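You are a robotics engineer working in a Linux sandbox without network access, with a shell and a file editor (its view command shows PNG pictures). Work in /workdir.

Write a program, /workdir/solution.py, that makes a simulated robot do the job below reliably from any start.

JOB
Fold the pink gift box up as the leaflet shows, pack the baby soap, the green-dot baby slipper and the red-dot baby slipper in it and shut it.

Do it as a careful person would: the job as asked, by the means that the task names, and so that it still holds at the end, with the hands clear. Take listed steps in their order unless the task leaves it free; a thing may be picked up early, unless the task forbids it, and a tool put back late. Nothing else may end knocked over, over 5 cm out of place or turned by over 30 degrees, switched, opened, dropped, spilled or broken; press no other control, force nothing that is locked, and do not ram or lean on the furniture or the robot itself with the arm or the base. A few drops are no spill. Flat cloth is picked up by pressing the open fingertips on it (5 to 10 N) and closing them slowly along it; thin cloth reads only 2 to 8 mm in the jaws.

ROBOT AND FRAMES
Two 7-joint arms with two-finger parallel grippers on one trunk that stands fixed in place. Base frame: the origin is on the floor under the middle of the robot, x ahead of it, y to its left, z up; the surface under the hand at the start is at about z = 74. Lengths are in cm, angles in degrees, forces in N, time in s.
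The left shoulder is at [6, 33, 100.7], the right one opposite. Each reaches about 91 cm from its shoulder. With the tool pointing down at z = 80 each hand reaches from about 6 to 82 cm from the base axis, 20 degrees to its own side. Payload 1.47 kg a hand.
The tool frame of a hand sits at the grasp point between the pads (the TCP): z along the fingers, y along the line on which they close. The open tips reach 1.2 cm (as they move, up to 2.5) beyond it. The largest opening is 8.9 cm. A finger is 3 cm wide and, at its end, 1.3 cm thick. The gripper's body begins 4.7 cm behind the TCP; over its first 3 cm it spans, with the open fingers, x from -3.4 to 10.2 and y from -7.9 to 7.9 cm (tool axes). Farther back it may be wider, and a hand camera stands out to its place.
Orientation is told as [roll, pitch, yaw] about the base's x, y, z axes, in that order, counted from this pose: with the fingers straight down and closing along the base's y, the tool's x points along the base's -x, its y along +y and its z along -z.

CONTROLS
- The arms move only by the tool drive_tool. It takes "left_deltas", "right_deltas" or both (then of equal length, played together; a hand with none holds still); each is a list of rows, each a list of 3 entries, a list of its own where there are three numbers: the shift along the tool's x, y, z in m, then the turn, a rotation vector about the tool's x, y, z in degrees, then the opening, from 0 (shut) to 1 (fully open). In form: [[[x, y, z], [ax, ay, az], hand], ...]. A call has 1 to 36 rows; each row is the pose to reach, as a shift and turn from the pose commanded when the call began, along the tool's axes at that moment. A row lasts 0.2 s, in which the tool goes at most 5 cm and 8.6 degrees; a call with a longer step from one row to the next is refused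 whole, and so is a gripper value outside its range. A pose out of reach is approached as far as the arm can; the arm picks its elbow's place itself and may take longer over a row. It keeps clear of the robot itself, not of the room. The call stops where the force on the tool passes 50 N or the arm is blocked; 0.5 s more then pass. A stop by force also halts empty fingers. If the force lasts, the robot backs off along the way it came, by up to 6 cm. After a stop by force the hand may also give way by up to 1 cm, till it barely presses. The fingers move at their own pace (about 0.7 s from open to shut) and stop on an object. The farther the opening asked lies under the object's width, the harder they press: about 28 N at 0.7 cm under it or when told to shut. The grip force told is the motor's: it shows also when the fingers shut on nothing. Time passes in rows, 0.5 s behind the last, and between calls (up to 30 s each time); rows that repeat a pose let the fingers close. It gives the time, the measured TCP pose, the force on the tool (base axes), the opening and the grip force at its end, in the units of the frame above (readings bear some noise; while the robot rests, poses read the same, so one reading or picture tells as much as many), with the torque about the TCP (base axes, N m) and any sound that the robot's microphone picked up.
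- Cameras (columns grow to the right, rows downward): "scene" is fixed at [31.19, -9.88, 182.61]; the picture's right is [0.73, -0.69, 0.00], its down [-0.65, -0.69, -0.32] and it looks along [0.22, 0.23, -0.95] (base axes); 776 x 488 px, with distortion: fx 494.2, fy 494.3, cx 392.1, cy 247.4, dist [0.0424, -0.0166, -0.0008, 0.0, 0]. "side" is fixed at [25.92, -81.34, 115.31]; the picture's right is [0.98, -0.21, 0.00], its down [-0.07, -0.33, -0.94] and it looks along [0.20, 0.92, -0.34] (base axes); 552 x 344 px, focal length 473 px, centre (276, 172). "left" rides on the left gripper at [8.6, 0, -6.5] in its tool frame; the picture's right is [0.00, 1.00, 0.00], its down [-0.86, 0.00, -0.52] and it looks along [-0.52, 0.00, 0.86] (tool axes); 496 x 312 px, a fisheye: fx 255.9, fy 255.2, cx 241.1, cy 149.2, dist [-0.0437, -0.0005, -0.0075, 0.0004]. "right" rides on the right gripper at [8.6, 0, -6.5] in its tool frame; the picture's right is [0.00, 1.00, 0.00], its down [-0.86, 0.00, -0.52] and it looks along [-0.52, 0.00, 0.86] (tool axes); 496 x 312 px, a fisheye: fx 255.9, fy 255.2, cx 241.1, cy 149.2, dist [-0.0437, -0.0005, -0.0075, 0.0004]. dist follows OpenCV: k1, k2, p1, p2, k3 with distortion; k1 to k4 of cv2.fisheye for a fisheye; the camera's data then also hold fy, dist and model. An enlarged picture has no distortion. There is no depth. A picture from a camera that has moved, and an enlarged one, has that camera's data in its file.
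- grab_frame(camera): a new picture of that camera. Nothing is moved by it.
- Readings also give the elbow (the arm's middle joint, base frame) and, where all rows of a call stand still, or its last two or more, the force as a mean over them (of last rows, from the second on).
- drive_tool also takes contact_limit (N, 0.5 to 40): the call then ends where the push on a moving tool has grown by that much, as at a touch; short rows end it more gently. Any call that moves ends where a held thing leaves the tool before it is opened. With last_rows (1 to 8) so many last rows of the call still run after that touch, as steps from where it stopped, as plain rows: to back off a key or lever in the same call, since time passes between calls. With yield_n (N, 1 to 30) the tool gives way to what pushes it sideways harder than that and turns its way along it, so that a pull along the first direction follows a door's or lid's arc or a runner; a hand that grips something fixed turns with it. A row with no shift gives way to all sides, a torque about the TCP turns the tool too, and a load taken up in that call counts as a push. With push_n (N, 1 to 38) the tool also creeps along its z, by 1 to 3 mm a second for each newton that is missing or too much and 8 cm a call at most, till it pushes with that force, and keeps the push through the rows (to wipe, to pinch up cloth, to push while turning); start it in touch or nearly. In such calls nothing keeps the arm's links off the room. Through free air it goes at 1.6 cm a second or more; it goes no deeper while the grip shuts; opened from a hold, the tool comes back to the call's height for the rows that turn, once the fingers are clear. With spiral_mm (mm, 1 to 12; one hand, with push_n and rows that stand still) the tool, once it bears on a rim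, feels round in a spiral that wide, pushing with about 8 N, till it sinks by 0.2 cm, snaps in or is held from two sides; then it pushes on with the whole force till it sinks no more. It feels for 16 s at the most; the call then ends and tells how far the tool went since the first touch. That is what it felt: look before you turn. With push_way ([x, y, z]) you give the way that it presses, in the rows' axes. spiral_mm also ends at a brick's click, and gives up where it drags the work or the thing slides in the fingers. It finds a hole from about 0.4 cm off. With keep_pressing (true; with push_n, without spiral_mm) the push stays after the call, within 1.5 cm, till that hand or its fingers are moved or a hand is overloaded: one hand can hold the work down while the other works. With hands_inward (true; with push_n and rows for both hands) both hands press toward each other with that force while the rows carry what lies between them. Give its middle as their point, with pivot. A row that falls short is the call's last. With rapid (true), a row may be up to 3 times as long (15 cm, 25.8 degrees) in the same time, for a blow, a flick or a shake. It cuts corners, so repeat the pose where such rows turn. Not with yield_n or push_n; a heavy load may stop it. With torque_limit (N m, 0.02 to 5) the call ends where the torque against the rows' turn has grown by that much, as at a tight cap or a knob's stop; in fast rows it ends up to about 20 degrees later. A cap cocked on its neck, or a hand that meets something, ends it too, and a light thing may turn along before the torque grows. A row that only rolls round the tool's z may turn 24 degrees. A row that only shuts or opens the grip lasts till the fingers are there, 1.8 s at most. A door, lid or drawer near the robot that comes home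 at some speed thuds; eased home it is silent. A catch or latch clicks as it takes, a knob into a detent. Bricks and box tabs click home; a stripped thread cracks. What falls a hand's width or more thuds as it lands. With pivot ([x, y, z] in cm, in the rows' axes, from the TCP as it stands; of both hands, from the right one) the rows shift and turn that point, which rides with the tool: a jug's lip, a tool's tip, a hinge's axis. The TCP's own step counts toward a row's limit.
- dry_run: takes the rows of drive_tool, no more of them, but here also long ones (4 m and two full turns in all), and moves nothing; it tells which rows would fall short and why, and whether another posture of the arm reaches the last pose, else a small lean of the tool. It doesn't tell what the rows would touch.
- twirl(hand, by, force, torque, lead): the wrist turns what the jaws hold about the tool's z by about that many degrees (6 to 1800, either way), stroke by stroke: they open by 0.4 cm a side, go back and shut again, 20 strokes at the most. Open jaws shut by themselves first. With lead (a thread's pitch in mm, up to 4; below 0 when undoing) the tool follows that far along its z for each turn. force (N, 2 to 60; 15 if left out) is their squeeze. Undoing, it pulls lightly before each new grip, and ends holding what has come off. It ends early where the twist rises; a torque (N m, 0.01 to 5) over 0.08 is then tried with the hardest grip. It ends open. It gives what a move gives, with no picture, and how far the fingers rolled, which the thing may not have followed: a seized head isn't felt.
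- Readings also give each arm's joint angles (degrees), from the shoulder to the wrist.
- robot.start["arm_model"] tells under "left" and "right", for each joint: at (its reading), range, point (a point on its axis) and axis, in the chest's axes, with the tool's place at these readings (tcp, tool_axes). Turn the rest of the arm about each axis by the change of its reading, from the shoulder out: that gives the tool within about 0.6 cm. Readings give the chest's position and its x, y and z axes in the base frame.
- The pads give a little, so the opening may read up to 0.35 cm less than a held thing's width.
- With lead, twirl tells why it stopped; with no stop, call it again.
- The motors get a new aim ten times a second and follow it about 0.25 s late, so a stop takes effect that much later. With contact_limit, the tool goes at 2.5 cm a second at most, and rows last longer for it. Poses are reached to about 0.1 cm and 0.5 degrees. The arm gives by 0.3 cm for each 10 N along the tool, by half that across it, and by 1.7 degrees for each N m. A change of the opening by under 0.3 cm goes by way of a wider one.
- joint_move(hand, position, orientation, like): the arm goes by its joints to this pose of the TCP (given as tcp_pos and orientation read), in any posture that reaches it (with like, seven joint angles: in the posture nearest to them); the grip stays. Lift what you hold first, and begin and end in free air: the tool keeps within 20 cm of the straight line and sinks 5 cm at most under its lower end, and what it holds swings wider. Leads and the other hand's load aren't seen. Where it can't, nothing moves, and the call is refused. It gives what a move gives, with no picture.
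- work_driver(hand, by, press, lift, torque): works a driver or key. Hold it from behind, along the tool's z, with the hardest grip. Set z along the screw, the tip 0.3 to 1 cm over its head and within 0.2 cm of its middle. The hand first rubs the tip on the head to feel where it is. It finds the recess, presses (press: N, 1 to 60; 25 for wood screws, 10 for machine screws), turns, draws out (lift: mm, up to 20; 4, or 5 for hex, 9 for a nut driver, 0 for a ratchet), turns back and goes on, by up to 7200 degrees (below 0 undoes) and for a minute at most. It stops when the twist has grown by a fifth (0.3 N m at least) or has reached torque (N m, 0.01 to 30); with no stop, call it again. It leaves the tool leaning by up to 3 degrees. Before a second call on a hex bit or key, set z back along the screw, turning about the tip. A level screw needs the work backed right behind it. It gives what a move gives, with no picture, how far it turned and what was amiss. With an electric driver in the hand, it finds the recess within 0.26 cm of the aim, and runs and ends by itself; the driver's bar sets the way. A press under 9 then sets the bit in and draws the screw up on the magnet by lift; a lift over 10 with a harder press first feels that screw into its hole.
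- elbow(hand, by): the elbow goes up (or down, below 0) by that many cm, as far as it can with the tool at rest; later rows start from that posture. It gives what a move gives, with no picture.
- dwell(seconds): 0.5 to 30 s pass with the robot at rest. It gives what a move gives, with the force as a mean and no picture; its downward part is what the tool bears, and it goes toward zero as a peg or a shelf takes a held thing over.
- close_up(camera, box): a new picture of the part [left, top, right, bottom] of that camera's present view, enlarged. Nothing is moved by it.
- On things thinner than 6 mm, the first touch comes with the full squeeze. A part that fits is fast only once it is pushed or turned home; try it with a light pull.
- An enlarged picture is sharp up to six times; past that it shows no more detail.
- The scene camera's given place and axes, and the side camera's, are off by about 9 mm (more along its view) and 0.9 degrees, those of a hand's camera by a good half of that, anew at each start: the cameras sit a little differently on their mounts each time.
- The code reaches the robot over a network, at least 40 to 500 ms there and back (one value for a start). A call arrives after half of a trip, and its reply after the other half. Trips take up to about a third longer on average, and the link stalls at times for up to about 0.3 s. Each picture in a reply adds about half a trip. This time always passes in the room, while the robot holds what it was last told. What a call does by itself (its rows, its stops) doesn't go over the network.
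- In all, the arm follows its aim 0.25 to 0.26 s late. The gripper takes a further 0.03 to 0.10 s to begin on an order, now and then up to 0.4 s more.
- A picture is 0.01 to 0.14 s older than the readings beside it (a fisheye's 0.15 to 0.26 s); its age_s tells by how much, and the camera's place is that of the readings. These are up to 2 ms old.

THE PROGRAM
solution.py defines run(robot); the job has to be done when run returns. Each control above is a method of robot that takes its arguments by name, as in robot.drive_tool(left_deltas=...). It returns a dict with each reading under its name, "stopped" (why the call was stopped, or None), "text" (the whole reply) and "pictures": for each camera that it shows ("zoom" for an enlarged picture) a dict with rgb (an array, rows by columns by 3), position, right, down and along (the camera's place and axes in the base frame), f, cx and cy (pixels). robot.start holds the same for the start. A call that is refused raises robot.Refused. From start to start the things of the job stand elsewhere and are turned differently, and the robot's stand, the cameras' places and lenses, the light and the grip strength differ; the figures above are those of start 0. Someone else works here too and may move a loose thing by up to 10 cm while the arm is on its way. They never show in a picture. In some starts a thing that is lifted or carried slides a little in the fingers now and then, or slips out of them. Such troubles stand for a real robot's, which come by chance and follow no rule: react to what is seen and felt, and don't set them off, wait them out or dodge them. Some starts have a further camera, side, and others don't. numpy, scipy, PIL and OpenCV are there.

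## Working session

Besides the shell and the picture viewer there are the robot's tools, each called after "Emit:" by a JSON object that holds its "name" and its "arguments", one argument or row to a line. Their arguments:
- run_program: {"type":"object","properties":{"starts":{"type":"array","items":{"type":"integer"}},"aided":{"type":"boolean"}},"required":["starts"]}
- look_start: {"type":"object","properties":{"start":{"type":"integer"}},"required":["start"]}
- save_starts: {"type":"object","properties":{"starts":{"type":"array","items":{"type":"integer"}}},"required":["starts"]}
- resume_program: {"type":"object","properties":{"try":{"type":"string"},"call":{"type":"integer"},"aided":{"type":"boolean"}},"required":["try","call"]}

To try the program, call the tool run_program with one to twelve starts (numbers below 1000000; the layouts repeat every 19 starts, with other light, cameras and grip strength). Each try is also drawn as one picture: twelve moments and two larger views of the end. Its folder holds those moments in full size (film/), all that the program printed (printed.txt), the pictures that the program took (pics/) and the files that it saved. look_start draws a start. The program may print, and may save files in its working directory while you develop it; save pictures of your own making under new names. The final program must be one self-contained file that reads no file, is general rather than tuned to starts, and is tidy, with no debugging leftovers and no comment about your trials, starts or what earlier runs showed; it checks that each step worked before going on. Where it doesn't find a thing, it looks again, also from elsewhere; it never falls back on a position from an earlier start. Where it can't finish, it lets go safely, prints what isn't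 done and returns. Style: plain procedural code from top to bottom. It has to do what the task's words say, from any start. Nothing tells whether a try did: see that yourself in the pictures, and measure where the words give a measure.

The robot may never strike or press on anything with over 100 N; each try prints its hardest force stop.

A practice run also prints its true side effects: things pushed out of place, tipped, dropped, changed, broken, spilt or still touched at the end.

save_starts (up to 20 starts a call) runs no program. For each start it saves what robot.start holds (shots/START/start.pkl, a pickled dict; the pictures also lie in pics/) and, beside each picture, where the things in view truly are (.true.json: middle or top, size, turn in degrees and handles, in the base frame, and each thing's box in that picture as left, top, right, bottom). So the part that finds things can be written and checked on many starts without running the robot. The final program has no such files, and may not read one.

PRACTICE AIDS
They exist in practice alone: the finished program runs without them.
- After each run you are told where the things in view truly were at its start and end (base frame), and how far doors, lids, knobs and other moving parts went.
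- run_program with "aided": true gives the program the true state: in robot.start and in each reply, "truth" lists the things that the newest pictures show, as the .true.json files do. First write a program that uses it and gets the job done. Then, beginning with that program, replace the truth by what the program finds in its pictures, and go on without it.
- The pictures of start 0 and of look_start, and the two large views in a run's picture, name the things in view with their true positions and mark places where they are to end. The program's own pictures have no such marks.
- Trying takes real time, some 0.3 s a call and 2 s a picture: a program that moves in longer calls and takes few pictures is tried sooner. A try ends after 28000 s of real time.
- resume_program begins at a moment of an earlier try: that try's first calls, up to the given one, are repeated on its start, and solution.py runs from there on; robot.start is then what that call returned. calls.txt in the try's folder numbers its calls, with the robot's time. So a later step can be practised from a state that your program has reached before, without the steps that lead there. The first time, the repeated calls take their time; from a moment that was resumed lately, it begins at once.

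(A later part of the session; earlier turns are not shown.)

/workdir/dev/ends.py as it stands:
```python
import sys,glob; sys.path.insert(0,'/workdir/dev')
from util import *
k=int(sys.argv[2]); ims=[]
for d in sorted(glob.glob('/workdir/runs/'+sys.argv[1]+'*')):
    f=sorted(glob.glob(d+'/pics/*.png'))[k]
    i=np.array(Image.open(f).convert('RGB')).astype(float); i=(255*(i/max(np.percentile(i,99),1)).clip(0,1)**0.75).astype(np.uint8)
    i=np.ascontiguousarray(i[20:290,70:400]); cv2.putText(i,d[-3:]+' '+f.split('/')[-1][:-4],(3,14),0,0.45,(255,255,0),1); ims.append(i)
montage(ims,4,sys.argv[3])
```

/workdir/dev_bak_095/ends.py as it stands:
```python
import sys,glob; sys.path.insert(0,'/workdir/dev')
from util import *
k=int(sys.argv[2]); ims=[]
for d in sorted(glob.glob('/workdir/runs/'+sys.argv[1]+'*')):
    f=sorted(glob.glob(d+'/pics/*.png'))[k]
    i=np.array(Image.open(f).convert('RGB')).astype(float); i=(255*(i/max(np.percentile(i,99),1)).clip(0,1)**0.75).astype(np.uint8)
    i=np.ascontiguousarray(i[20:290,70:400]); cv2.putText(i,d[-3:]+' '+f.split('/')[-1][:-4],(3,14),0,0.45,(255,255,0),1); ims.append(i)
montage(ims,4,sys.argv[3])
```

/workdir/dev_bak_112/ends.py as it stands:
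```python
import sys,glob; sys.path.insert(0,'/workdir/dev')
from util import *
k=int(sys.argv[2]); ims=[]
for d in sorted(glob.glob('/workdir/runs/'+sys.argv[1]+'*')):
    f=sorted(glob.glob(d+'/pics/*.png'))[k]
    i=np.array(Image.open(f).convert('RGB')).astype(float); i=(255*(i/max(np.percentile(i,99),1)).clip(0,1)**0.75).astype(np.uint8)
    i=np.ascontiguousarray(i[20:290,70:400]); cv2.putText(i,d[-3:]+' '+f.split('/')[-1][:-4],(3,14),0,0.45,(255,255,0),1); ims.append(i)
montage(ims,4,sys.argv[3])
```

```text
truly, at the end (base frame, cm): pink gift box middle [48.4, 10.0, 74.1], turned -89.0 degrees; baby soap middle [48.2, 10.3, 75.5], turned -179.0 degrees; pink gift box inside top [48.8, 10.0, 74.3], turned -89.0 degrees; green-dot baby slipper middle [48.6, 15.8, 75.9], turned 91.0 degrees; red-dot baby slipper middle [48.8, 4.6, 75.9], turned 92.0 degrees; pink gift box left wall top middle [48.2, 20.6, 80.2], turned to 93.3 degrees (shut 90.0, open 0.0); pink gift box right wall top middle [48.5, -0.5, 80.2], turned to 90.8 degrees (shut 90.0, open 0.0); pink gift box left outer wall middle [48.2, 20.9, 77.2], turned to 89.6 degrees (shut 90.0, open 0.0); pink gift box left front ear middle [44.7, 20.5, 77.1], turned to 89.5 degrees (shut 90.0, open 0.0); pink gift box left lid wing middle [48.2, 19.8, 77.8], turned to 89.0 degrees (shut 90.0, open 0.0); pink gift box left inner wall middle [48.2, 20.2, 77.2], turned to 86.1 degrees (shut 90.0, open 0.0); pink gift box right outer wall middle [48.5, -0.8, 77.2], turned to 89.6 degrees (shut 90.0, open 0.0); pink gift box right front ear middle [45.1, -0.5, 77.1], turned to 89.5 degrees (shut 90.0, open 0.0); pink gift box right lid wing middle [48.5, 0.3, 77.8], turned to 89.0 degrees (shut 90.0, open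 0.0); pink gift box right inner wall middle [48.5, -0.1, 77.2], turned to 88.5 degrees (shut 90.0, open 0.0); pink gift box left back ear middle [51.5, 20.6, 77.0], turned to 89.6 degrees (shut 90.0, open 0.0)
truly, parts that move: pink gift box right outer wall turns from 90 (shut) to 0 (open) degrees: 0 at the start, 0 to 90.4 on the way, 89.6 at the end; pink gift box right front ear turns from 90 (shut) to 0 (open) degrees: -0 at the start, -20.1 to 143.4 on the way, 89.5 at the end; pink gift box right wall top turns from 90 (shut) to 0 (open) degrees: 0 at the start, 0 to 98.9 on the way, 90.8 at the end; pink gift box right inner wall turns from 90 (shut) to 0 (open) degrees: 0 at the start, 0 to 109.3 on the way, 88.5 at the end; pink gift box right back ear turns from 90 (shut) to 0 (open) degrees: 0 at the start, -27.8 to 141 on the way, 89.6 at the end; pink gift box left front ear turns from 90 (shut) to 0 (open) degrees: -0 at the start, -20.1 to 140.5 on the way, 89.5 at the end; pink gift box front wall turns from 90 (shut) to 0 (open) degrees: 0 at the start, -2.6 to 145.2 on the way, 89.1 at the end; pink gift box back wall turns from 90 (shut) to 0 (open) degrees: -0 at the start, -0 to 147.9 on the way, 91.2 at the end
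Trying again, as the baby soap is not under the hand.
Trying again, as the baby soap has slipped in the fingers.
Trying again, as the left hand was stopped: stopped in row 14 (left hand): the held thing left the tool; the commanded pose is now the measured one.
Trying again, as the left hand was stopped: stopped in row 5 (left hand): the held thing left the tool; the commanded pose is now the measured one.
Trying again, as the right hand was stopped: stopped in row 5 (right hand): the held thing left the tool; the commanded pose is now the measured one.
The box is folded, packed and shut.

start 254: the program ran to its end; ended at 822 s after 392 calls; force stops 0; side effects: none; picture: runs/112_start254/film.png
truly, at the start (base frame, cm): pink gift box middle [40.3, -2.9, 74.1], turned -80.0 degrees; baby soap middle [54.3, 24.0, 75.2], turned -176.0 degrees; pink gift box inside top [40.7, -2.9, 74.3], turned -80.0 degrees; green-dot baby slipper middle [43.7, 37.6, 75.6], turned 172.0 degrees; red-dot baby slipper middle [26.2, -25.0, 75.6], turned 19.0 degrees; pink gift box right outer wall middle [42.7, -16.6, 74.1], turned to 0.0 degrees (shut 90.0, open 0.0); pink gift box right wall top middle [43.3, -19.9, 74.1], turned to 0.0 degrees (shut 90.0, open 0.0); pink gift box right back ear middle [51.5, -14.4, 74.1], turned to 0.0 degrees (shut 90.0, open 0.0); pink gift box right inner wall middle [43.9, -23.2, 74.1], turned to 0.0 degrees (shut 90.0, open 0.0); pink gift box right front ear middle [33.7, -17.5, 74.1], turned to -0.0 degrees (shut 90.0, open 0.0); pink gift box left inner wall middle [36.7, 17.4, 74.1], turned to 0.0 degrees (shut 90.0, open 0.0); pink gift box back wall middle [49.4, -1.3, 74.1], turned to -0.0 degrees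 (shut 90.0, open 0.0); pink gift box left wall top middle [37.2, 14.1, 74.1], turned to 0.0 degrees (shut 90.0, open 0.0); pink gift box front wall middle [31.2, -4.5, 74.1], turned to 0.0 degrees (shut 90.0, open 0.0); pink gift box left back ear middle [46.9, 11.7, 74.1], turned to 0.0 degrees (shut 90.0, open 0.0); pink gift box right lid wing middle [60.5, -11.5, 74.1], turned to 0.0 degrees (shut 90.0, open 0.0)
truly, at the end (base frame, cm): pink gift box middle [48.3, 5.9, 74.1], turned -89.0 degrees; baby soap middle [48.3, 5.9, 75.5], turned 1.0 degrees; pink gift box inside top [48.7, 5.9, 74.3], turned -89.0 degrees; green-dot baby slipper middle [48.5, 11.5, 75.9], turned 91.0 degrees; red-dot baby slipper middle [48.7, 0.5, 75.9], turned 91.0 degrees; pink gift box left wall top middle [48.1, 16.4, 80.2], turned to 91.7 degrees (shut 90.0, open 0.0); pink gift box right wall top middle [48.5, -4.6, 80.2], turned to 94.9 degrees (shut 90.0, open 0.0); pink gift box left outer wall middle [48.1, 16.8, 77.2], turned to 89.6 degrees (shut 90.0, open 0.0); pink gift box left front ear middle [44.6, 16.3, 77.1], turned to 89.5 degrees (shut 90.0, open 0.0); pink gift box left lid wing middle [48.1, 15.6, 77.8], turned to 89.0 degrees (shut 90.0, open 0.0); pink gift box left inner wall middle [48.1, 16.0, 77.2], turned to 87.6 degrees (shut 90.0, open 0.0); pink gift box right outer wall middle [48.5, -4.9, 77.2], turned to 89.6 degrees (shut 90.0, open 0.0); pink gift box right front ear middle [45.1, -4.7, 77.1], turned to 89.5 degrees (shut 90.0, open 0.0); pink gift box left back ear middle [51.4, 16.5, 77.0], turned to 89.6 degrees (shut 90.0, open 0.0); pink gift box right lid wing middle [48.5, -3.9, 77.8], turned to 87.9 degrees (shut 90.0, open 0.0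); pink gift box right inner wall middle [48.5, -4.3, 77.2], turned to 85.4 degrees (shut 90.0, open 0.0)
truly, parts that move: pink gift box right outer wall turns from 90 (shut) to 0 (open) degrees: 0 at the start, 0 to 90.4 on the way, 89.6 at the end; pink gift box right wall top turns from 90 (shut) to 0 (open) degrees: 0 at the start, -0.1 to 98.4 on the way, 94.9 at the end; pink gift box right back ear turns from 90 (shut) to 0 (open) degrees: 0 at the start, -27 to 142.4 on the way, 89.5 at the end; pink gift box right inner wall turns from 90 (shut) to 0 (open) degrees: 0 at the start, 0 to 109.4 on the way, 85.4 at the end; pink gift box right front ear turns from 90 (shut) to 0 (open) degrees: -0 at the start, -16.3 to 141.7 on the way, 89.5 at the end; pink gift box left inner wall turns from 90 (shut) to 0 (open) degrees: 0 at the start, 0 to 109.5 on the way, 87.6 at the end; pink gift box back wall turns from 90 (shut) to 0 (open) degrees: -0 at the start, -0 to 147.4 on the way, 91.2 at the end; pink gift box left wall top turns from 90 (shut) to 0 (open) degrees: 0 at the start, -0.2 to 99 on the way, 91.7 at the end
The box is folded, packed and shut.

start 255: the program ran to its end; ended at 901 s after 413 calls; force stops 0; side effects: none; picture: runs/112_start255/film.png
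truly, at the start (base frame, cm): pink gift box middle [48.5, -4.7, 74.1], turned -174.0 degrees; baby soap middle [49.2, 13.7, 75.2], turned -133.0 degrees; pink gift box inside top [48.5, -5.1, 74.3], turned -174.0 degrees; green-dot baby slipper middle [49.1, 33.4, 75.6], turned -64.0 degrees; red-dot baby slipper middle [31.7, -34.3, 75.6], turned -93.0 degrees; pink gift box right back ear middle [36.2, -15.1, 74.1], turned to 0.0 degrees (shut 90.0, open 0.0); pink gift box back wall middle [49.4, -13.8, 74.1], turned to -0.0 degrees (shut 90.0, open 0.0); pink gift box right lid wing middle [38.5, -24.2, 74.1], turned to 0.0 degrees (shut 90.0, open 0.0); pink gift box lid middle [50.3, -22.8, 74.1], turned to -0.0 degrees (shut 90.0, open 0.0); pink gift box right outer wall middle [34.6, -6.1, 74.1], turned to 0.0 degrees (shut 90.0, open 0.0); pink gift box right wall top middle [31.3, -6.5, 74.1], turned to 0.0 degrees (shut 90.0, open 0.0); pink gift box tuck flap middle [51.2, -31.5, 74.1], turned to -0.0 degrees (shut 90.0, open 0.0); pink gift box front wall middle [47.5, 4.5, 74.1], turned to 0.0 degrees (shut 90.0, open 0.0); pink gift box right inner wall middle [27.9, -6.8, 74.1], turned to 0.0 degrees (shut 90.0, open 0.0); pink gift box left lid wing middle [62.2, -21.7, 74.1], turned to 0.0 degrees (shut 90.0, open 0.0); pink gift box left front ear middle [60.7, 5.7, 74.1], turned to -0.0 degrees (shut 90.0, open 0.0)
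truly, at the end (base frame, cm): pink gift box middle [47.8, 3.1, 74.1], turned -87.0 degrees; baby soap middle [47.7, 2.8, 75.5], turned -178.0 degrees; pink gift box inside top [48.2, 3.2, 74.3], turned -87.0 degrees; green-dot baby slipper middle [47.8, 8.7, 75.9], turned 92.0 degrees; red-dot baby slipper middle [48.4, -2.5, 75.9], turned 92.0 degrees; pink gift box left wall top middle [47.3, 13.7, 80.3], turned to 89.2 degrees (shut 90.0, open 0.0); pink gift box left outer wall middle [47.2, 14.0, 77.2], turned to 89.5 degrees (shut 90.0, open 0.0); pink gift box left front ear middle [43.8, 13.5, 77.1], turned to 89.5 degrees (shut 90.0, open 0.0); pink gift box left lid wing middle [47.3, 12.9, 77.8], turned to 89.0 degrees (shut 90.0, open 0.0); pink gift box left inner wall middle [47.3, 13.3, 77.3], turned to 90.2 degrees (shut 90.0, open 0.0); pink gift box right wall top middle [48.3, -7.4, 80.2], turned to 94.7 degrees (shut 90.0, open 0.0); pink gift box left back ear middle [50.6, 13.8, 77.0], turned to 89.6 degrees (shut 90.0, open 0.0); pink gift box right front ear middle [44.8, -7.5, 77.1], turned to 89.5 degrees (shut 90.0, open 0.0); pink gift box right outer wall middle [48.3, -7.7, 77.2], turned to 89.6 degrees (shut 90.0, open 0.0); pink gift box right lid wing middle [48.2, -6.6, 77.8], turned to 88.1 degrees (shut 90.0, open 0.0); pink gift box right inner wall middle [48.3, -7.0, 77.2], turned to 85.4 degrees (shut 90.0, open 0.0)
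truly, parts that move: pink gift box right back ear turns from 90 (shut) to 0 (open) degrees: 0 at the start, -24.8 to 140.5 on the way, 89.5 at the end; pink gift box back wall turns from 90 (shut) to 0 (open) degrees: -0 at the start, -0 to 146.6 on the way, 91.2 at the end; pink gift box right lid wing turns from 90 (shut) to 0 (open) degrees: 0 at the start, 0 to 140 on the way, 88.1 at the end; pink gift box lid turns from 90 (shut) to 0 (open) degrees: -0 at the start, -0.1 to 91 on the way, 91 at the end; pink gift box right outer wall turns from 90 (shut) to 0 (open) degrees: 0 at the start, 0 to 90.4 on the way, 89.6 at the end; pink gift box right wall top turns from 90 (shut) to 0 (open) degrees: 0 at the start, -0.2 to 96.2 on the way, 94.7 at the end; pink gift box tuck flap turns from 90 (shut) to 0 (open) degrees: -0 at the start, -0 to 114.1 on the way, 88.6 at the end; pink gift box front wall turns from 90 (shut) to 0 (open) degrees: 0 at the start, -3.5 to 143.5 on the way, 89.1 at the end
The box is folded, packed and shut.

start 256: the program ran to its end; ended at 853 s after 374 calls; force stops 0; side effects: none; picture: runs/112_start256/film.png
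truly, at the start (base frame, cm): pink gift box middle [49.2, -2.0, 74.1], turned -102.0 degrees; baby soap middle [65.6, 28.2, 75.2], turned 22.0 degrees; pink gift box inside top [49.6, -2.1, 74.3], turned -102.0 degrees; green-dot baby slipper middle [44.9, 38.7, 75.6], turned 13.0 degrees; red-dot baby slipper middle [36.9, -28.9, 75.6], turned 81.0 degrees; pink gift box right outer wall middle [46.4, -15.6, 74.1], turned to 0.0 degrees (shut 90.0, open 0.0); pink gift box right front ear middle [37.6, -13.1, 74.1], turned to -0.0 degrees (shut 90.0, open 0.0); pink gift box right wall top middle [45.7, -18.9, 74.1], turned to 0.0 degrees (shut 90.0, open 0.0); pink gift box front wall middle [40.2, -0.1, 74.1], turned to 0.0 degrees (shut 90.0, open 0.0); pink gift box right inner wall middle [45.0, -22.2, 74.1], turned to 0.0 degrees (shut 90.0, open 0.0); pink gift box right back ear middle [55.4, -16.8, 74.1], turned to 0.0 degrees (shut 90.0, open 0.0); pink gift box back wall middle [58.2, -3.9, 74.1], turned to -0.0 degrees (shut 90.0, open 0.0); pink gift box right lid wing middle [64.8, -17.4, 74.1], turned to 0.0 degrees (shut 90.0, open 0.0); pink gift box lid middle [67.1, -5.7, 74.1], turned to -0.0 degrees (shut 90.0, open 0.0); pink gift box left outer wall middle [52.0, 11.6, 74.1], turned to 0.0 degrees (shut 90.0, open 0.0); pink gift box left front ear middle [43.0, 12.8, 74.1], turned to -0.0 degrees (shut 90.0, open 0.0)
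truly, at the end (base frame, cm): pink gift box middle [48.1, 5.2, 74.1], turned -86.0 degrees; baby soap middle [48.1, 5.4, 75.5], turned -176.0 degrees; pink gift box inside top [48.5, 5.2, 74.3], turned -86.0 degrees; green-dot baby slipper middle [48.1, 10.8, 75.9], turned -89.0 degrees; red-dot baby slipper middle [48.8, -0.3, 75.9], turned -86.0 degrees; pink gift box left wall top middle [47.4, 15.7, 80.2], turned to 90.4 degrees (shut 90.0, open 0.0); pink gift box right wall top middle [48.8, -5.3, 80.2], turned to 94.5 degrees (shut 90.0, open 0.0); pink gift box left outer wall middle [47.4, 16.0, 77.2], turned to 89.5 degrees (shut 90.0, open 0.0); pink gift box left front ear middle [43.9, 15.4, 77.1], turned to 89.5 degrees (shut 90.0, open 0.0); pink gift box left lid wing middle [47.5, 14.9, 77.8], turned to 89.0 degrees (shut 90.0, open 0.0); pink gift box left inner wall middle [47.4, 15.3, 77.2], turned to 88.9 degrees (shut 90.0, open 0.0); pink gift box left back ear middle [50.7, 15.9, 77.0], turned to 89.6 degrees (shut 90.0, open 0.0); pink gift box right front ear middle [45.4, -5.5, 77.1], turned to 89.5 degrees (shut 90.0, open 0.0); pink gift box right outer wall middle [48.8, -5.6, 77.2], turned to 89.6 degrees (shut 90.0, open 0.0); pink gift box right lid wing middle [48.8, -4.6, 77.8], turned to 88.3 degrees (shut 90.0, open 0.0); pink gift box right inner wall middle [48.8, -5.0, 77.2], turned to 85.4 degrees (shut 90.0, open 0.0)
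truly, parts that move: pink gift box right outer wall turns from 90 (shut) to 0 (open) degrees: 0 at the start, 0 to 90.4 on the way, 89.6 at the end; pink gift box right front ear turns from 90 (shut) to 0 (open) degrees: -0 at the start, -17.3 to 142.3 on the way, 89.5 at the end; pink gift box right wall top turns from 90 (shut) to 0 (open) degrees: 0 at the start, -0.2 to 98.6 on the way, 94.5 at the end; pink gift box front wall turns from 90 (shut) to 0 (open) degrees: 0 at the start, -3.7 to 144.1 on the way, 89.1 at the end; pink gift box right inner wall turns from 90 (shut) to 0 (open) degrees: 0 at the start, 0 to 109.2 on the way, 85.4 at the end; pink gift box right back ear turns from 90 (shut) to 0 (open) degrees: 0 at the start, -26.1 to 141.8 on the way, 89.5 at the end; pink gift box back wall turns from 90 (shut) to 0 (open) degrees: -0 at the start, -0 to 147.1 on the way, 91 at the end; pink gift box right lid wing turns from 90 (shut) to 0 (open) degrees: 0 at the start, -0.2 to 139.6 on the way, 88.3 at the end
The box is folded, packed and shut.

start 257: the program ran to its end; ended at 841 s after 405 calls; force stops 0; side effects: none; picture: runs/112_start257/film.png
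truly, at the start (base frame, cm): pink gift box middle [45.3, 6.1, 74.1], turned -95.0 degrees; baby soap middle [54.7, 40.9, 75.2], turned -145.0 degrees; pink gift box inside top [45.7, 6.1, 74.3], turned -95.0 degrees; green-dot baby slipper middle [39.3, 36.2, 75.6], turned -107.0 degrees; red-dot baby slipper middle [48.8, -22.9, 75.6], turned -85.0 degrees; pink gift box right wall top middle [43.7, -11.1, 74.1], turned to 0.0 degrees (shut 90.0, open 0.0); pink gift box right outer wall middle [44.1, -7.7, 74.1], turned to 0.0 degrees (shut 90.0, open 0.0); pink gift box right inner wall middle [43.5, -14.4, 74.1], turned to 0.0 degrees (shut 90.0, open 0.0); pink gift box right back ear middle [53.1, -7.9, 74.1], turned to 0.0 degrees (shut 90.0, open 0.0); pink gift box left inner wall middle [47.1, 26.7, 74.1], turned to 0.0 degrees (shut 90.0, open 0.0); pink gift box right front ear middle [35.1, -6.2, 74.1], turned to -0.0 degrees (shut 90.0, open 0.0); pink gift box left wall top middle [46.8, 23.3, 74.1], turned to 0.0 degrees (shut 90.0, open 0.0); pink gift box left front ear middle [37.4, 20.1, 74.1], turned to -0.0 degrees (shut 90.0, open 0.0); pink gift box left outer wall middle [46.5, 20.0, 74.1], turned to 0.0 degrees (shut 90.0, open 0.0); pink gift box right lid wing middle [62.5, -7.4, 74.1], turned to 0.0 degrees (shut 90.0, open 0.0); pink gift box back wall middle [54.5, 5.3, 74.1], turned to -0.0 degrees (shut 90.0, open 0.0)
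truly, at the end (base frame, cm): pink gift box middle [48.0, 10.5, 74.1], turned -88.0 degrees; baby soap middle [48.1, 10.8, 75.5], turned 1.0 degrees; pink gift box inside top [48.4, 10.6, 74.3], turned -88.0 degrees; green-dot baby slipper middle [48.1, 16.4, 75.9], turned 92.0 degrees; red-dot baby slipper middle [48.5, 4.8, 75.9], turned 92.0 degrees; pink gift box left wall top middle [47.6, 21.1, 80.3], turned to 86.9 degrees (shut 90.0, open 0.0); pink gift box right wall top middle [48.4, 0.0, 80.2], turned to 94.9 degrees (shut 90.0, open 0.0); pink gift box left outer wall middle [47.6, 21.4, 77.2], turned to 89.6 degrees (shut 90.0, open 0.0); pink gift box left front ear middle [44.2, 20.9, 77.1], turned to 89.5 degrees (shut 90.0, open 0.0); pink gift box left lid wing middle [47.6, 20.3, 77.8], turned to 89.0 degrees (shut 90.0, open 0.0); pink gift box left inner wall middle [47.6, 20.7, 77.3], turned to 92.4 degrees (shut 90.0, open 0.0); pink gift box right front ear middle [45.0, -0.1, 77.1], turned to 89.5 degrees (shut 90.0, open 0.0); pink gift box right outer wall middle [48.4, -0.3, 77.2], turned to 89.6 degrees (shut 90.0, open 0.0); pink gift box right lid wing middle [48.4, 0.8, 77.8], turned to 88.0 degrees (shut 90.0, open 0.0); pink gift box left back ear middle [50.9, 21.2, 77.0], turned to 89.6 degrees (shut 90.0, open 0.0); pink gift box right inner wall middle [48.4, 0.4, 77.2], turned to 85.4 degrees (shut 90.0, open 0.0)
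truly, parts that move: pink gift box right wall top turns from 90 (shut) to 0 (open) degrees: 0 at the start, -0.1 to 98 on the way, 94.9 at the end; pink gift box right outer wall turns from 90 (shut) to 0 (open) degrees: 0 at the start, 0 to 90.4 on the way, 89.6 at the end; pink gift box right inner wall turns from 90 (shut) to 0 (open) degrees: 0 at the start, 0 to 106.6 on the way, 85.4 at the end; pink gift box right back ear turns from 90 (shut) to 0 (open) degrees: 0 at the start, -25 to 142.6 on the way, 89.6 at the end; pink gift box left inner wall turns from 90 (shut) to 0 (open) degrees: 0 at the start, 0 to 108.4 on the way, 92.4 at the end; pink gift box right front ear turns from 90 (shut) to 0 (open) degrees: -0 at the start, -18.7 to 142 on the way, 89.5 at the end; pink gift box left wall top turns from 90 (shut) to 0 (open) degrees: 0 at the start, -0.2 to 99.4 on the way, 86.9 at the end; pink gift box left front ear turns from 90 (shut) to 0 (open) degrees: -0 at the start, -18.7 to 142.9 on the way, 89.5 at the end
The box is folded, packed and shut.

start 258: the program ran to its end; ended at 916 s after 456 calls; force stops 0; side effects: none; picture: runs/112_start258/film.png
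truly, at the start (base frame, cm): pink gift box middle [43.2, 9.1, 74.1], turned -98.0 degrees; baby soap middle [54.8, 37.0, 75.2], turned 115.0 degrees; pink gift box inside top [43.6, 9.0, 74.3], turned -98.0 degrees; green-dot baby slipper middle [35.0, 43.3, 75.6], turned 17.0 degrees; red-dot baby slipper middle [40.6, -25.1, 75.6], turned -81.0 degrees; pink gift box left inner wall middle [46.1, 29.5, 74.1], turned to 0.0 degrees (shut 90.0, open 0.0); pink gift box left wall top middle [45.6, 26.2, 74.1], turned to 0.0 degrees (shut 90.0, open 0.0); pink gift box left outer wall middle [45.1, 22.8, 74.1], turned to 0.0 degrees (shut 90.0, open 0.0); pink gift box left front ear middle [36.0, 23.4, 74.1], turned to -0.0 degrees (shut 90.0, open 0.0); pink gift box right wall top middle [40.8, -8.1, 74.1], turned to 0.0 degrees (shut 90.0, open 0.0); pink gift box right outer wall middle [41.2, -4.7, 74.1], turned to 0.0 degrees (shut 90.0, open 0.0); pink gift box right inner wall middle [40.3, -11.4, 74.1], turned to 0.0 degrees (shut 90.0, open 0.0); pink gift box right front ear middle [32.4, -2.8, 74.1], turned to -0.0 degrees (shut 90.0, open 0.0); pink gift box left back ear middle [54.0, 20.9, 74.1], turned to 0.0 degrees (shut 90.0, open 0.0); pink gift box right back ear middle [50.3, -5.3, 74.1], turned to 0.0 degrees (shut 90.0, open 0.0); pink gift box front wall middle [34.1, 10.3, 74.1], turned to 0.0 degrees (shut 90.0, open 0.0)
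truly, at the end (base frame, cm): pink gift box middle [48.4, 11.2, 74.1], turned -88.0 degrees; baby soap middle [48.3, 11.2, 75.5], turned 3.0 degrees; pink gift box inside top [48.8, 11.2, 74.3], turned -88.0 degrees; green-dot baby slipper middle [48.4, 17.0, 75.9], turned 93.0 degrees; red-dot baby slipper middle [48.9, 5.8, 75.9], turned 92.0 degrees; pink gift box left wall top middle [47.9, 21.7, 80.2], turned to 92.8 degrees (shut 90.0, open 0.0); pink gift box right wall top middle [48.8, 0.7, 80.3], turned to 90.3 degrees (shut 90.0, open 0.0); pink gift box left outer wall middle [47.9, 22.0, 77.2], turned to 89.6 degrees (shut 90.0, open 0.0); pink gift box left front ear middle [44.5, 21.5, 77.1], turned to 89.5 degrees (shut 90.0, open 0.0); pink gift box left lid wing middle [48.0, 20.9, 77.8], turned to 89.0 degrees (shut 90.0, open 0.0); pink gift box left inner wall middle [47.9, 21.3, 77.2], turned to 86.5 degrees (shut 90.0, open 0.0); pink gift box right front ear middle [45.3, 0.5, 77.1], turned to 89.5 degrees (shut 90.0, open 0.0); pink gift box right outer wall middle [48.8, 0.3, 77.2], turned to 89.5 degrees (shut 90.0, open 0.0); pink gift box left back ear middle [51.3, 21.8, 77.0], turned to 89.6 degrees (shut 90.0, open 0.0); pink gift box right lid wing middle [48.8, 1.5, 77.8], turned to 89.0 degrees (shut 90.0, open 0.0); pink gift box right inner wall middle [48.8, 1.1, 77.2], turned to 89.0 degrees (shut 90.0, open 0.0)
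truly, parts that move: pink gift box left inner wall turns from 90 (shut) to 0 (open) degrees: 0 at the start, 0 to 108.7 on the way, 86.5 at the end; pink gift box left wall top turns from 90 (shut) to 0 (open) degrees: 0 at the start, -0.2 to 99.2 on the way, 92.8 at the end; pink gift box left outer wall turns from 90 (shut) to 0 (open) degrees: 0 at the start, 0 to 90.4 on the way, 89.6 at the end; pink gift box left front ear turns from 90 (shut) to 0 (open) degrees: -0 at the start, -21.6 to 142.9 on the way, 89.5 at the end; pink gift box right wall top turns from 90 (shut) to 0 (open) degrees: 0 at the start, -0.1 to 98.7 on the way, 90.3 at the end; pink gift box right outer wall turns from 90 (shut) to 0 (open) degrees: 0 at the start, 0 to 90.4 on the way, 89.5 at the end; pink gift box right inner wall turns from 90 (shut) to 0 (open) degrees: 0 at the start, 0 to 109 on the way, 89 at the end; pink gift box right front ear turns from 90 (shut) to 0 (open) degrees: -0 at the start, -21.6 to 142.5 on the way, 89.5 at the end
Trying again, as the right hand was stopped: stopped in row 18 (right hand): the held thing left the tool; the commanded pose is now the measured one.
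Trying again, as the right hand was stopped: stopped in row 5 (right hand): the held thing left the tool; the commanded pose is now the measured one.
The box is folded, packed and shut.

start 259: the program ran to its end; ended at 686 s after 300 calls; force stops 0; side effects: none; picture: runs/112_start259/film.png
truly, at the start (base frame, cm): pink gift box middle [37.9, -3.2, 74.1], turned -63.0 degrees; baby soap middle [33.5, 28.5, 75.2], turned -159.0 degrees; pink gift box inside top [38.2, -3.1, 74.3], turned -63.0 degrees; green-dot baby slipper middle [47.7, 29.6, 75.6], turned -46.0 degrees; red-dot baby slipper middle [35.4, -33.5, 75.6], turned -86.0 degrees; pink gift box right outer wall middle [44.2, -15.6, 74.1], turned to 0.0 degrees (shut 90.0, open 0.0); pink gift box right wall top middle [45.8, -18.6, 74.1], turned to 0.0 degrees (shut 90.0, open 0.0); pink gift box right inner wall middle [47.3, -21.6, 74.1], turned to 0.0 degrees (shut 90.0, open 0.0); pink gift box right front ear middle [35.8, -19.1, 74.1], turned to -0.0 degrees (shut 90.0, open 0.0); pink gift box right back ear middle [52.0, -10.9, 74.1], turned to 0.0 degrees (shut 90.0, open 0.0); pink gift box front wall middle [29.7, -7.4, 74.1], turned to 0.0 degrees (shut 90.0, open 0.0); pink gift box back wall middle [46.1, 1.0, 74.1], turned to -0.0 degrees (shut 90.0, open 0.0); pink gift box right lid wing middle [59.7, -5.5, 74.1], turned to 0.0 degrees (shut 90.0, open 0.0); pink gift box left back ear middle [39.9, 12.7, 74.1], turned to 0.0 degrees (shut 90.0, open 0.0); pink gift box left lid wing middle [48.8, 15.8, 74.1], turned to 0.0 degrees (shut 90.0, open 0.0); pink gift box left outer wall middle [31.5, 9.1, 74.1], turned to 0.0 degrees (shut 90.0, open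 0.0)
truly, at the end (base frame, cm): pink gift box middle [46.1, -0.1, 74.1], turned -93.0 degrees; baby soap middle [34.0, 31.7, 75.2], turned -150.0 degrees; pink gift box inside top [46.5, -0.2, 74.3], turned -93.0 degrees; green-dot baby slipper middle [47.3, 33.4, 75.6], turned -91.0 degrees; red-dot baby slipper middle [35.4, -33.5, 75.6], turned -86.0 degrees; pink gift box left lid wing middle [53.2, 11.4, 86.3], turned to 0.4 degrees (shut 90.0, open 0.0); pink gift box right lid wing middle [51.8, -12.5, 86.3], turned to 0.3 degrees (shut 90.0, open 0.0); pink gift box right inner wall middle [45.4, -11.9, 80.7], turned to 72.3 degrees (shut 90.0, open 0.0); pink gift box lid middle [52.6, -0.5, 86.2], turned to 6.6 degrees (shut 90.0, open 0.0); pink gift box tuck flap middle [52.3, -0.5, 94.9], turned to -0.0 degrees (shut 90.0, open 0.0); pink gift box right wall top middle [45.2, -14.7, 79.3], turned to 35.6 degrees (shut 90.0, open 0.0); pink gift box right front ear middle [41.7, -10.7, 77.4], turned to 83.9 degrees (shut 90.0, open 0.0); pink gift box left back ear middle [50.4, 10.6, 77.3], turned to 80.8 degrees (shut 90.0, open 0.0); pink gift box right back ear middle [49.1, -11.2, 77.3], turned to 83.2 degrees (shut 90.0, open 0.0); pink gift box right outer wall middle [45.3, -12.9, 76.6], turned to 51.7 degrees (shut 90.0, open 0.0); pink gift box left inner wall middle [47.1, 17.8, 80.9], turned to 1.1 degrees (shut 90.0, open 0.0)
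truly, parts that move: pink gift box right outer wall turns from 90 (shut) to 0 (open) degrees: 0 at the start, 0 to 90.4 on the way, 51.7 at the end; pink gift box right wall top turns from 90 (shut) to 0 (open) degrees: 0 at the start, -0.2 to 63.7 on the way, 35.6 at the end; pink gift box right inner wall turns from 90 (shut) to 0 (open) degrees: 0 at the start, 0 to 124.7 on the way, 72.3 at the end; pink gift box right front ear turns from 90 (shut) to 0 (open) degrees: -0 at the start, -16.9 to 145.3 on the way, 83.9 at the end; pink gift box right back ear turns from 90 (shut) to 0 (open) degrees: 0 at the start, -26.8 to 140.9 on the way, 83.2 at the end; pink gift box front wall turns from 90 (shut) to 0 (open) degrees: 0 at the start, -2.7 to 143.9 on the way, 83.4 at the end; pink gift box back wall turns from 90 (shut) to 0 (open) degrees: -0 at the start, -0 to 147.3 on the way, 84.2 at the end; pink gift box right lid wing turns from 90 (shut) to 0 (open) degrees: 0 at the start, 0 to 1.7 on the way, 0.3 at the end
Trying again, as the left hand was stopped: stopped in row 2 (left hand): the held thing left the tool; the commanded pose is now the measured one.
Stopped, as the tabs of an inner wall did not click into their slots. Not done: fold the box; pack the baby soap; pack the green-dot baby slipper; pack the red-dot baby slipper; shut the box.
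```

```bash
cd /workdir; cmp solution.py runs/112_start259/solution.py && cp solution.py solution_tested_112.py && cp -r dev dev_bak_112 && echo saved; python3 dev/ends.py 112 -1 v.png; python3 dev/ends.py 112 -2 v2.png; tail -72 runs/112_start259/calls.txt | awk '{printf "%s %s %s; ", $1,$2,substr($4,1,5)}'
```

```text
saved
229 540.1 drive; 230 541.6 drive; 231 544.2 drive; 232 546.6 drive; 233 547.7 drive; 234 549.5 drive; 235 551.0 drive; 236 552.4 drive; 237 553.7 drive; 238 555.2 drive; 239 556.8 drive; 240 558.3 drive; 241 559.8 drive; 242 560.9 drive; 243 562.8 joint; 244 563.8 drive; 245 566.1 joint; 246 568.3 drive; 247 571.0 drive; 248 574.7 dwell; 249 579.1 drive; 250 580.6 drive; 251 585.1 drive; 252 586.8 drive; 253 588.4 drive; 254 589.9 drive; 255 591.4 drive; 256 594.0 drive; 257 596.3 drive; 258 597.6 drive; 259 599.5 drive; 260 601.1 drive; 261 602.4 drive; 262 603.9 drive; 263 605.6 drive; 264 607.0 drive; 265 608.5 drive; 266 610.1 drive; 267 611.4 drive; 268 612.5 drive; 269 616.4 joint; 270 617.3 drive; 271 619.5 joint; 272 621.8 drive; 273 624.5 drive; 274 628.3 dwell; 275 632.6 drive; 276 634.1 drive; 277 638.6 drive; 278 640.3 drive; 279 641.8 drive; 280 643.4 drive; 281 644.9 drive; 282 647.9 drive; 283 650.2 drive; 284 651.5 drive; 285 653.2 drive; 286 654.6 drive; 287 656.3 drive; 288 657.9 drive; 289 659.5 drive; 290 661.1 drive; 291 662.3 drive; 292 665.9 joint; 293 666.8 drive; 294 669.0 joint; 295 671.4 drive; 296 674.1 drive; 297 677.8 dwell; 298 682.2 drive; 299 683.9 drive; 300 686.1 drive; 
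```

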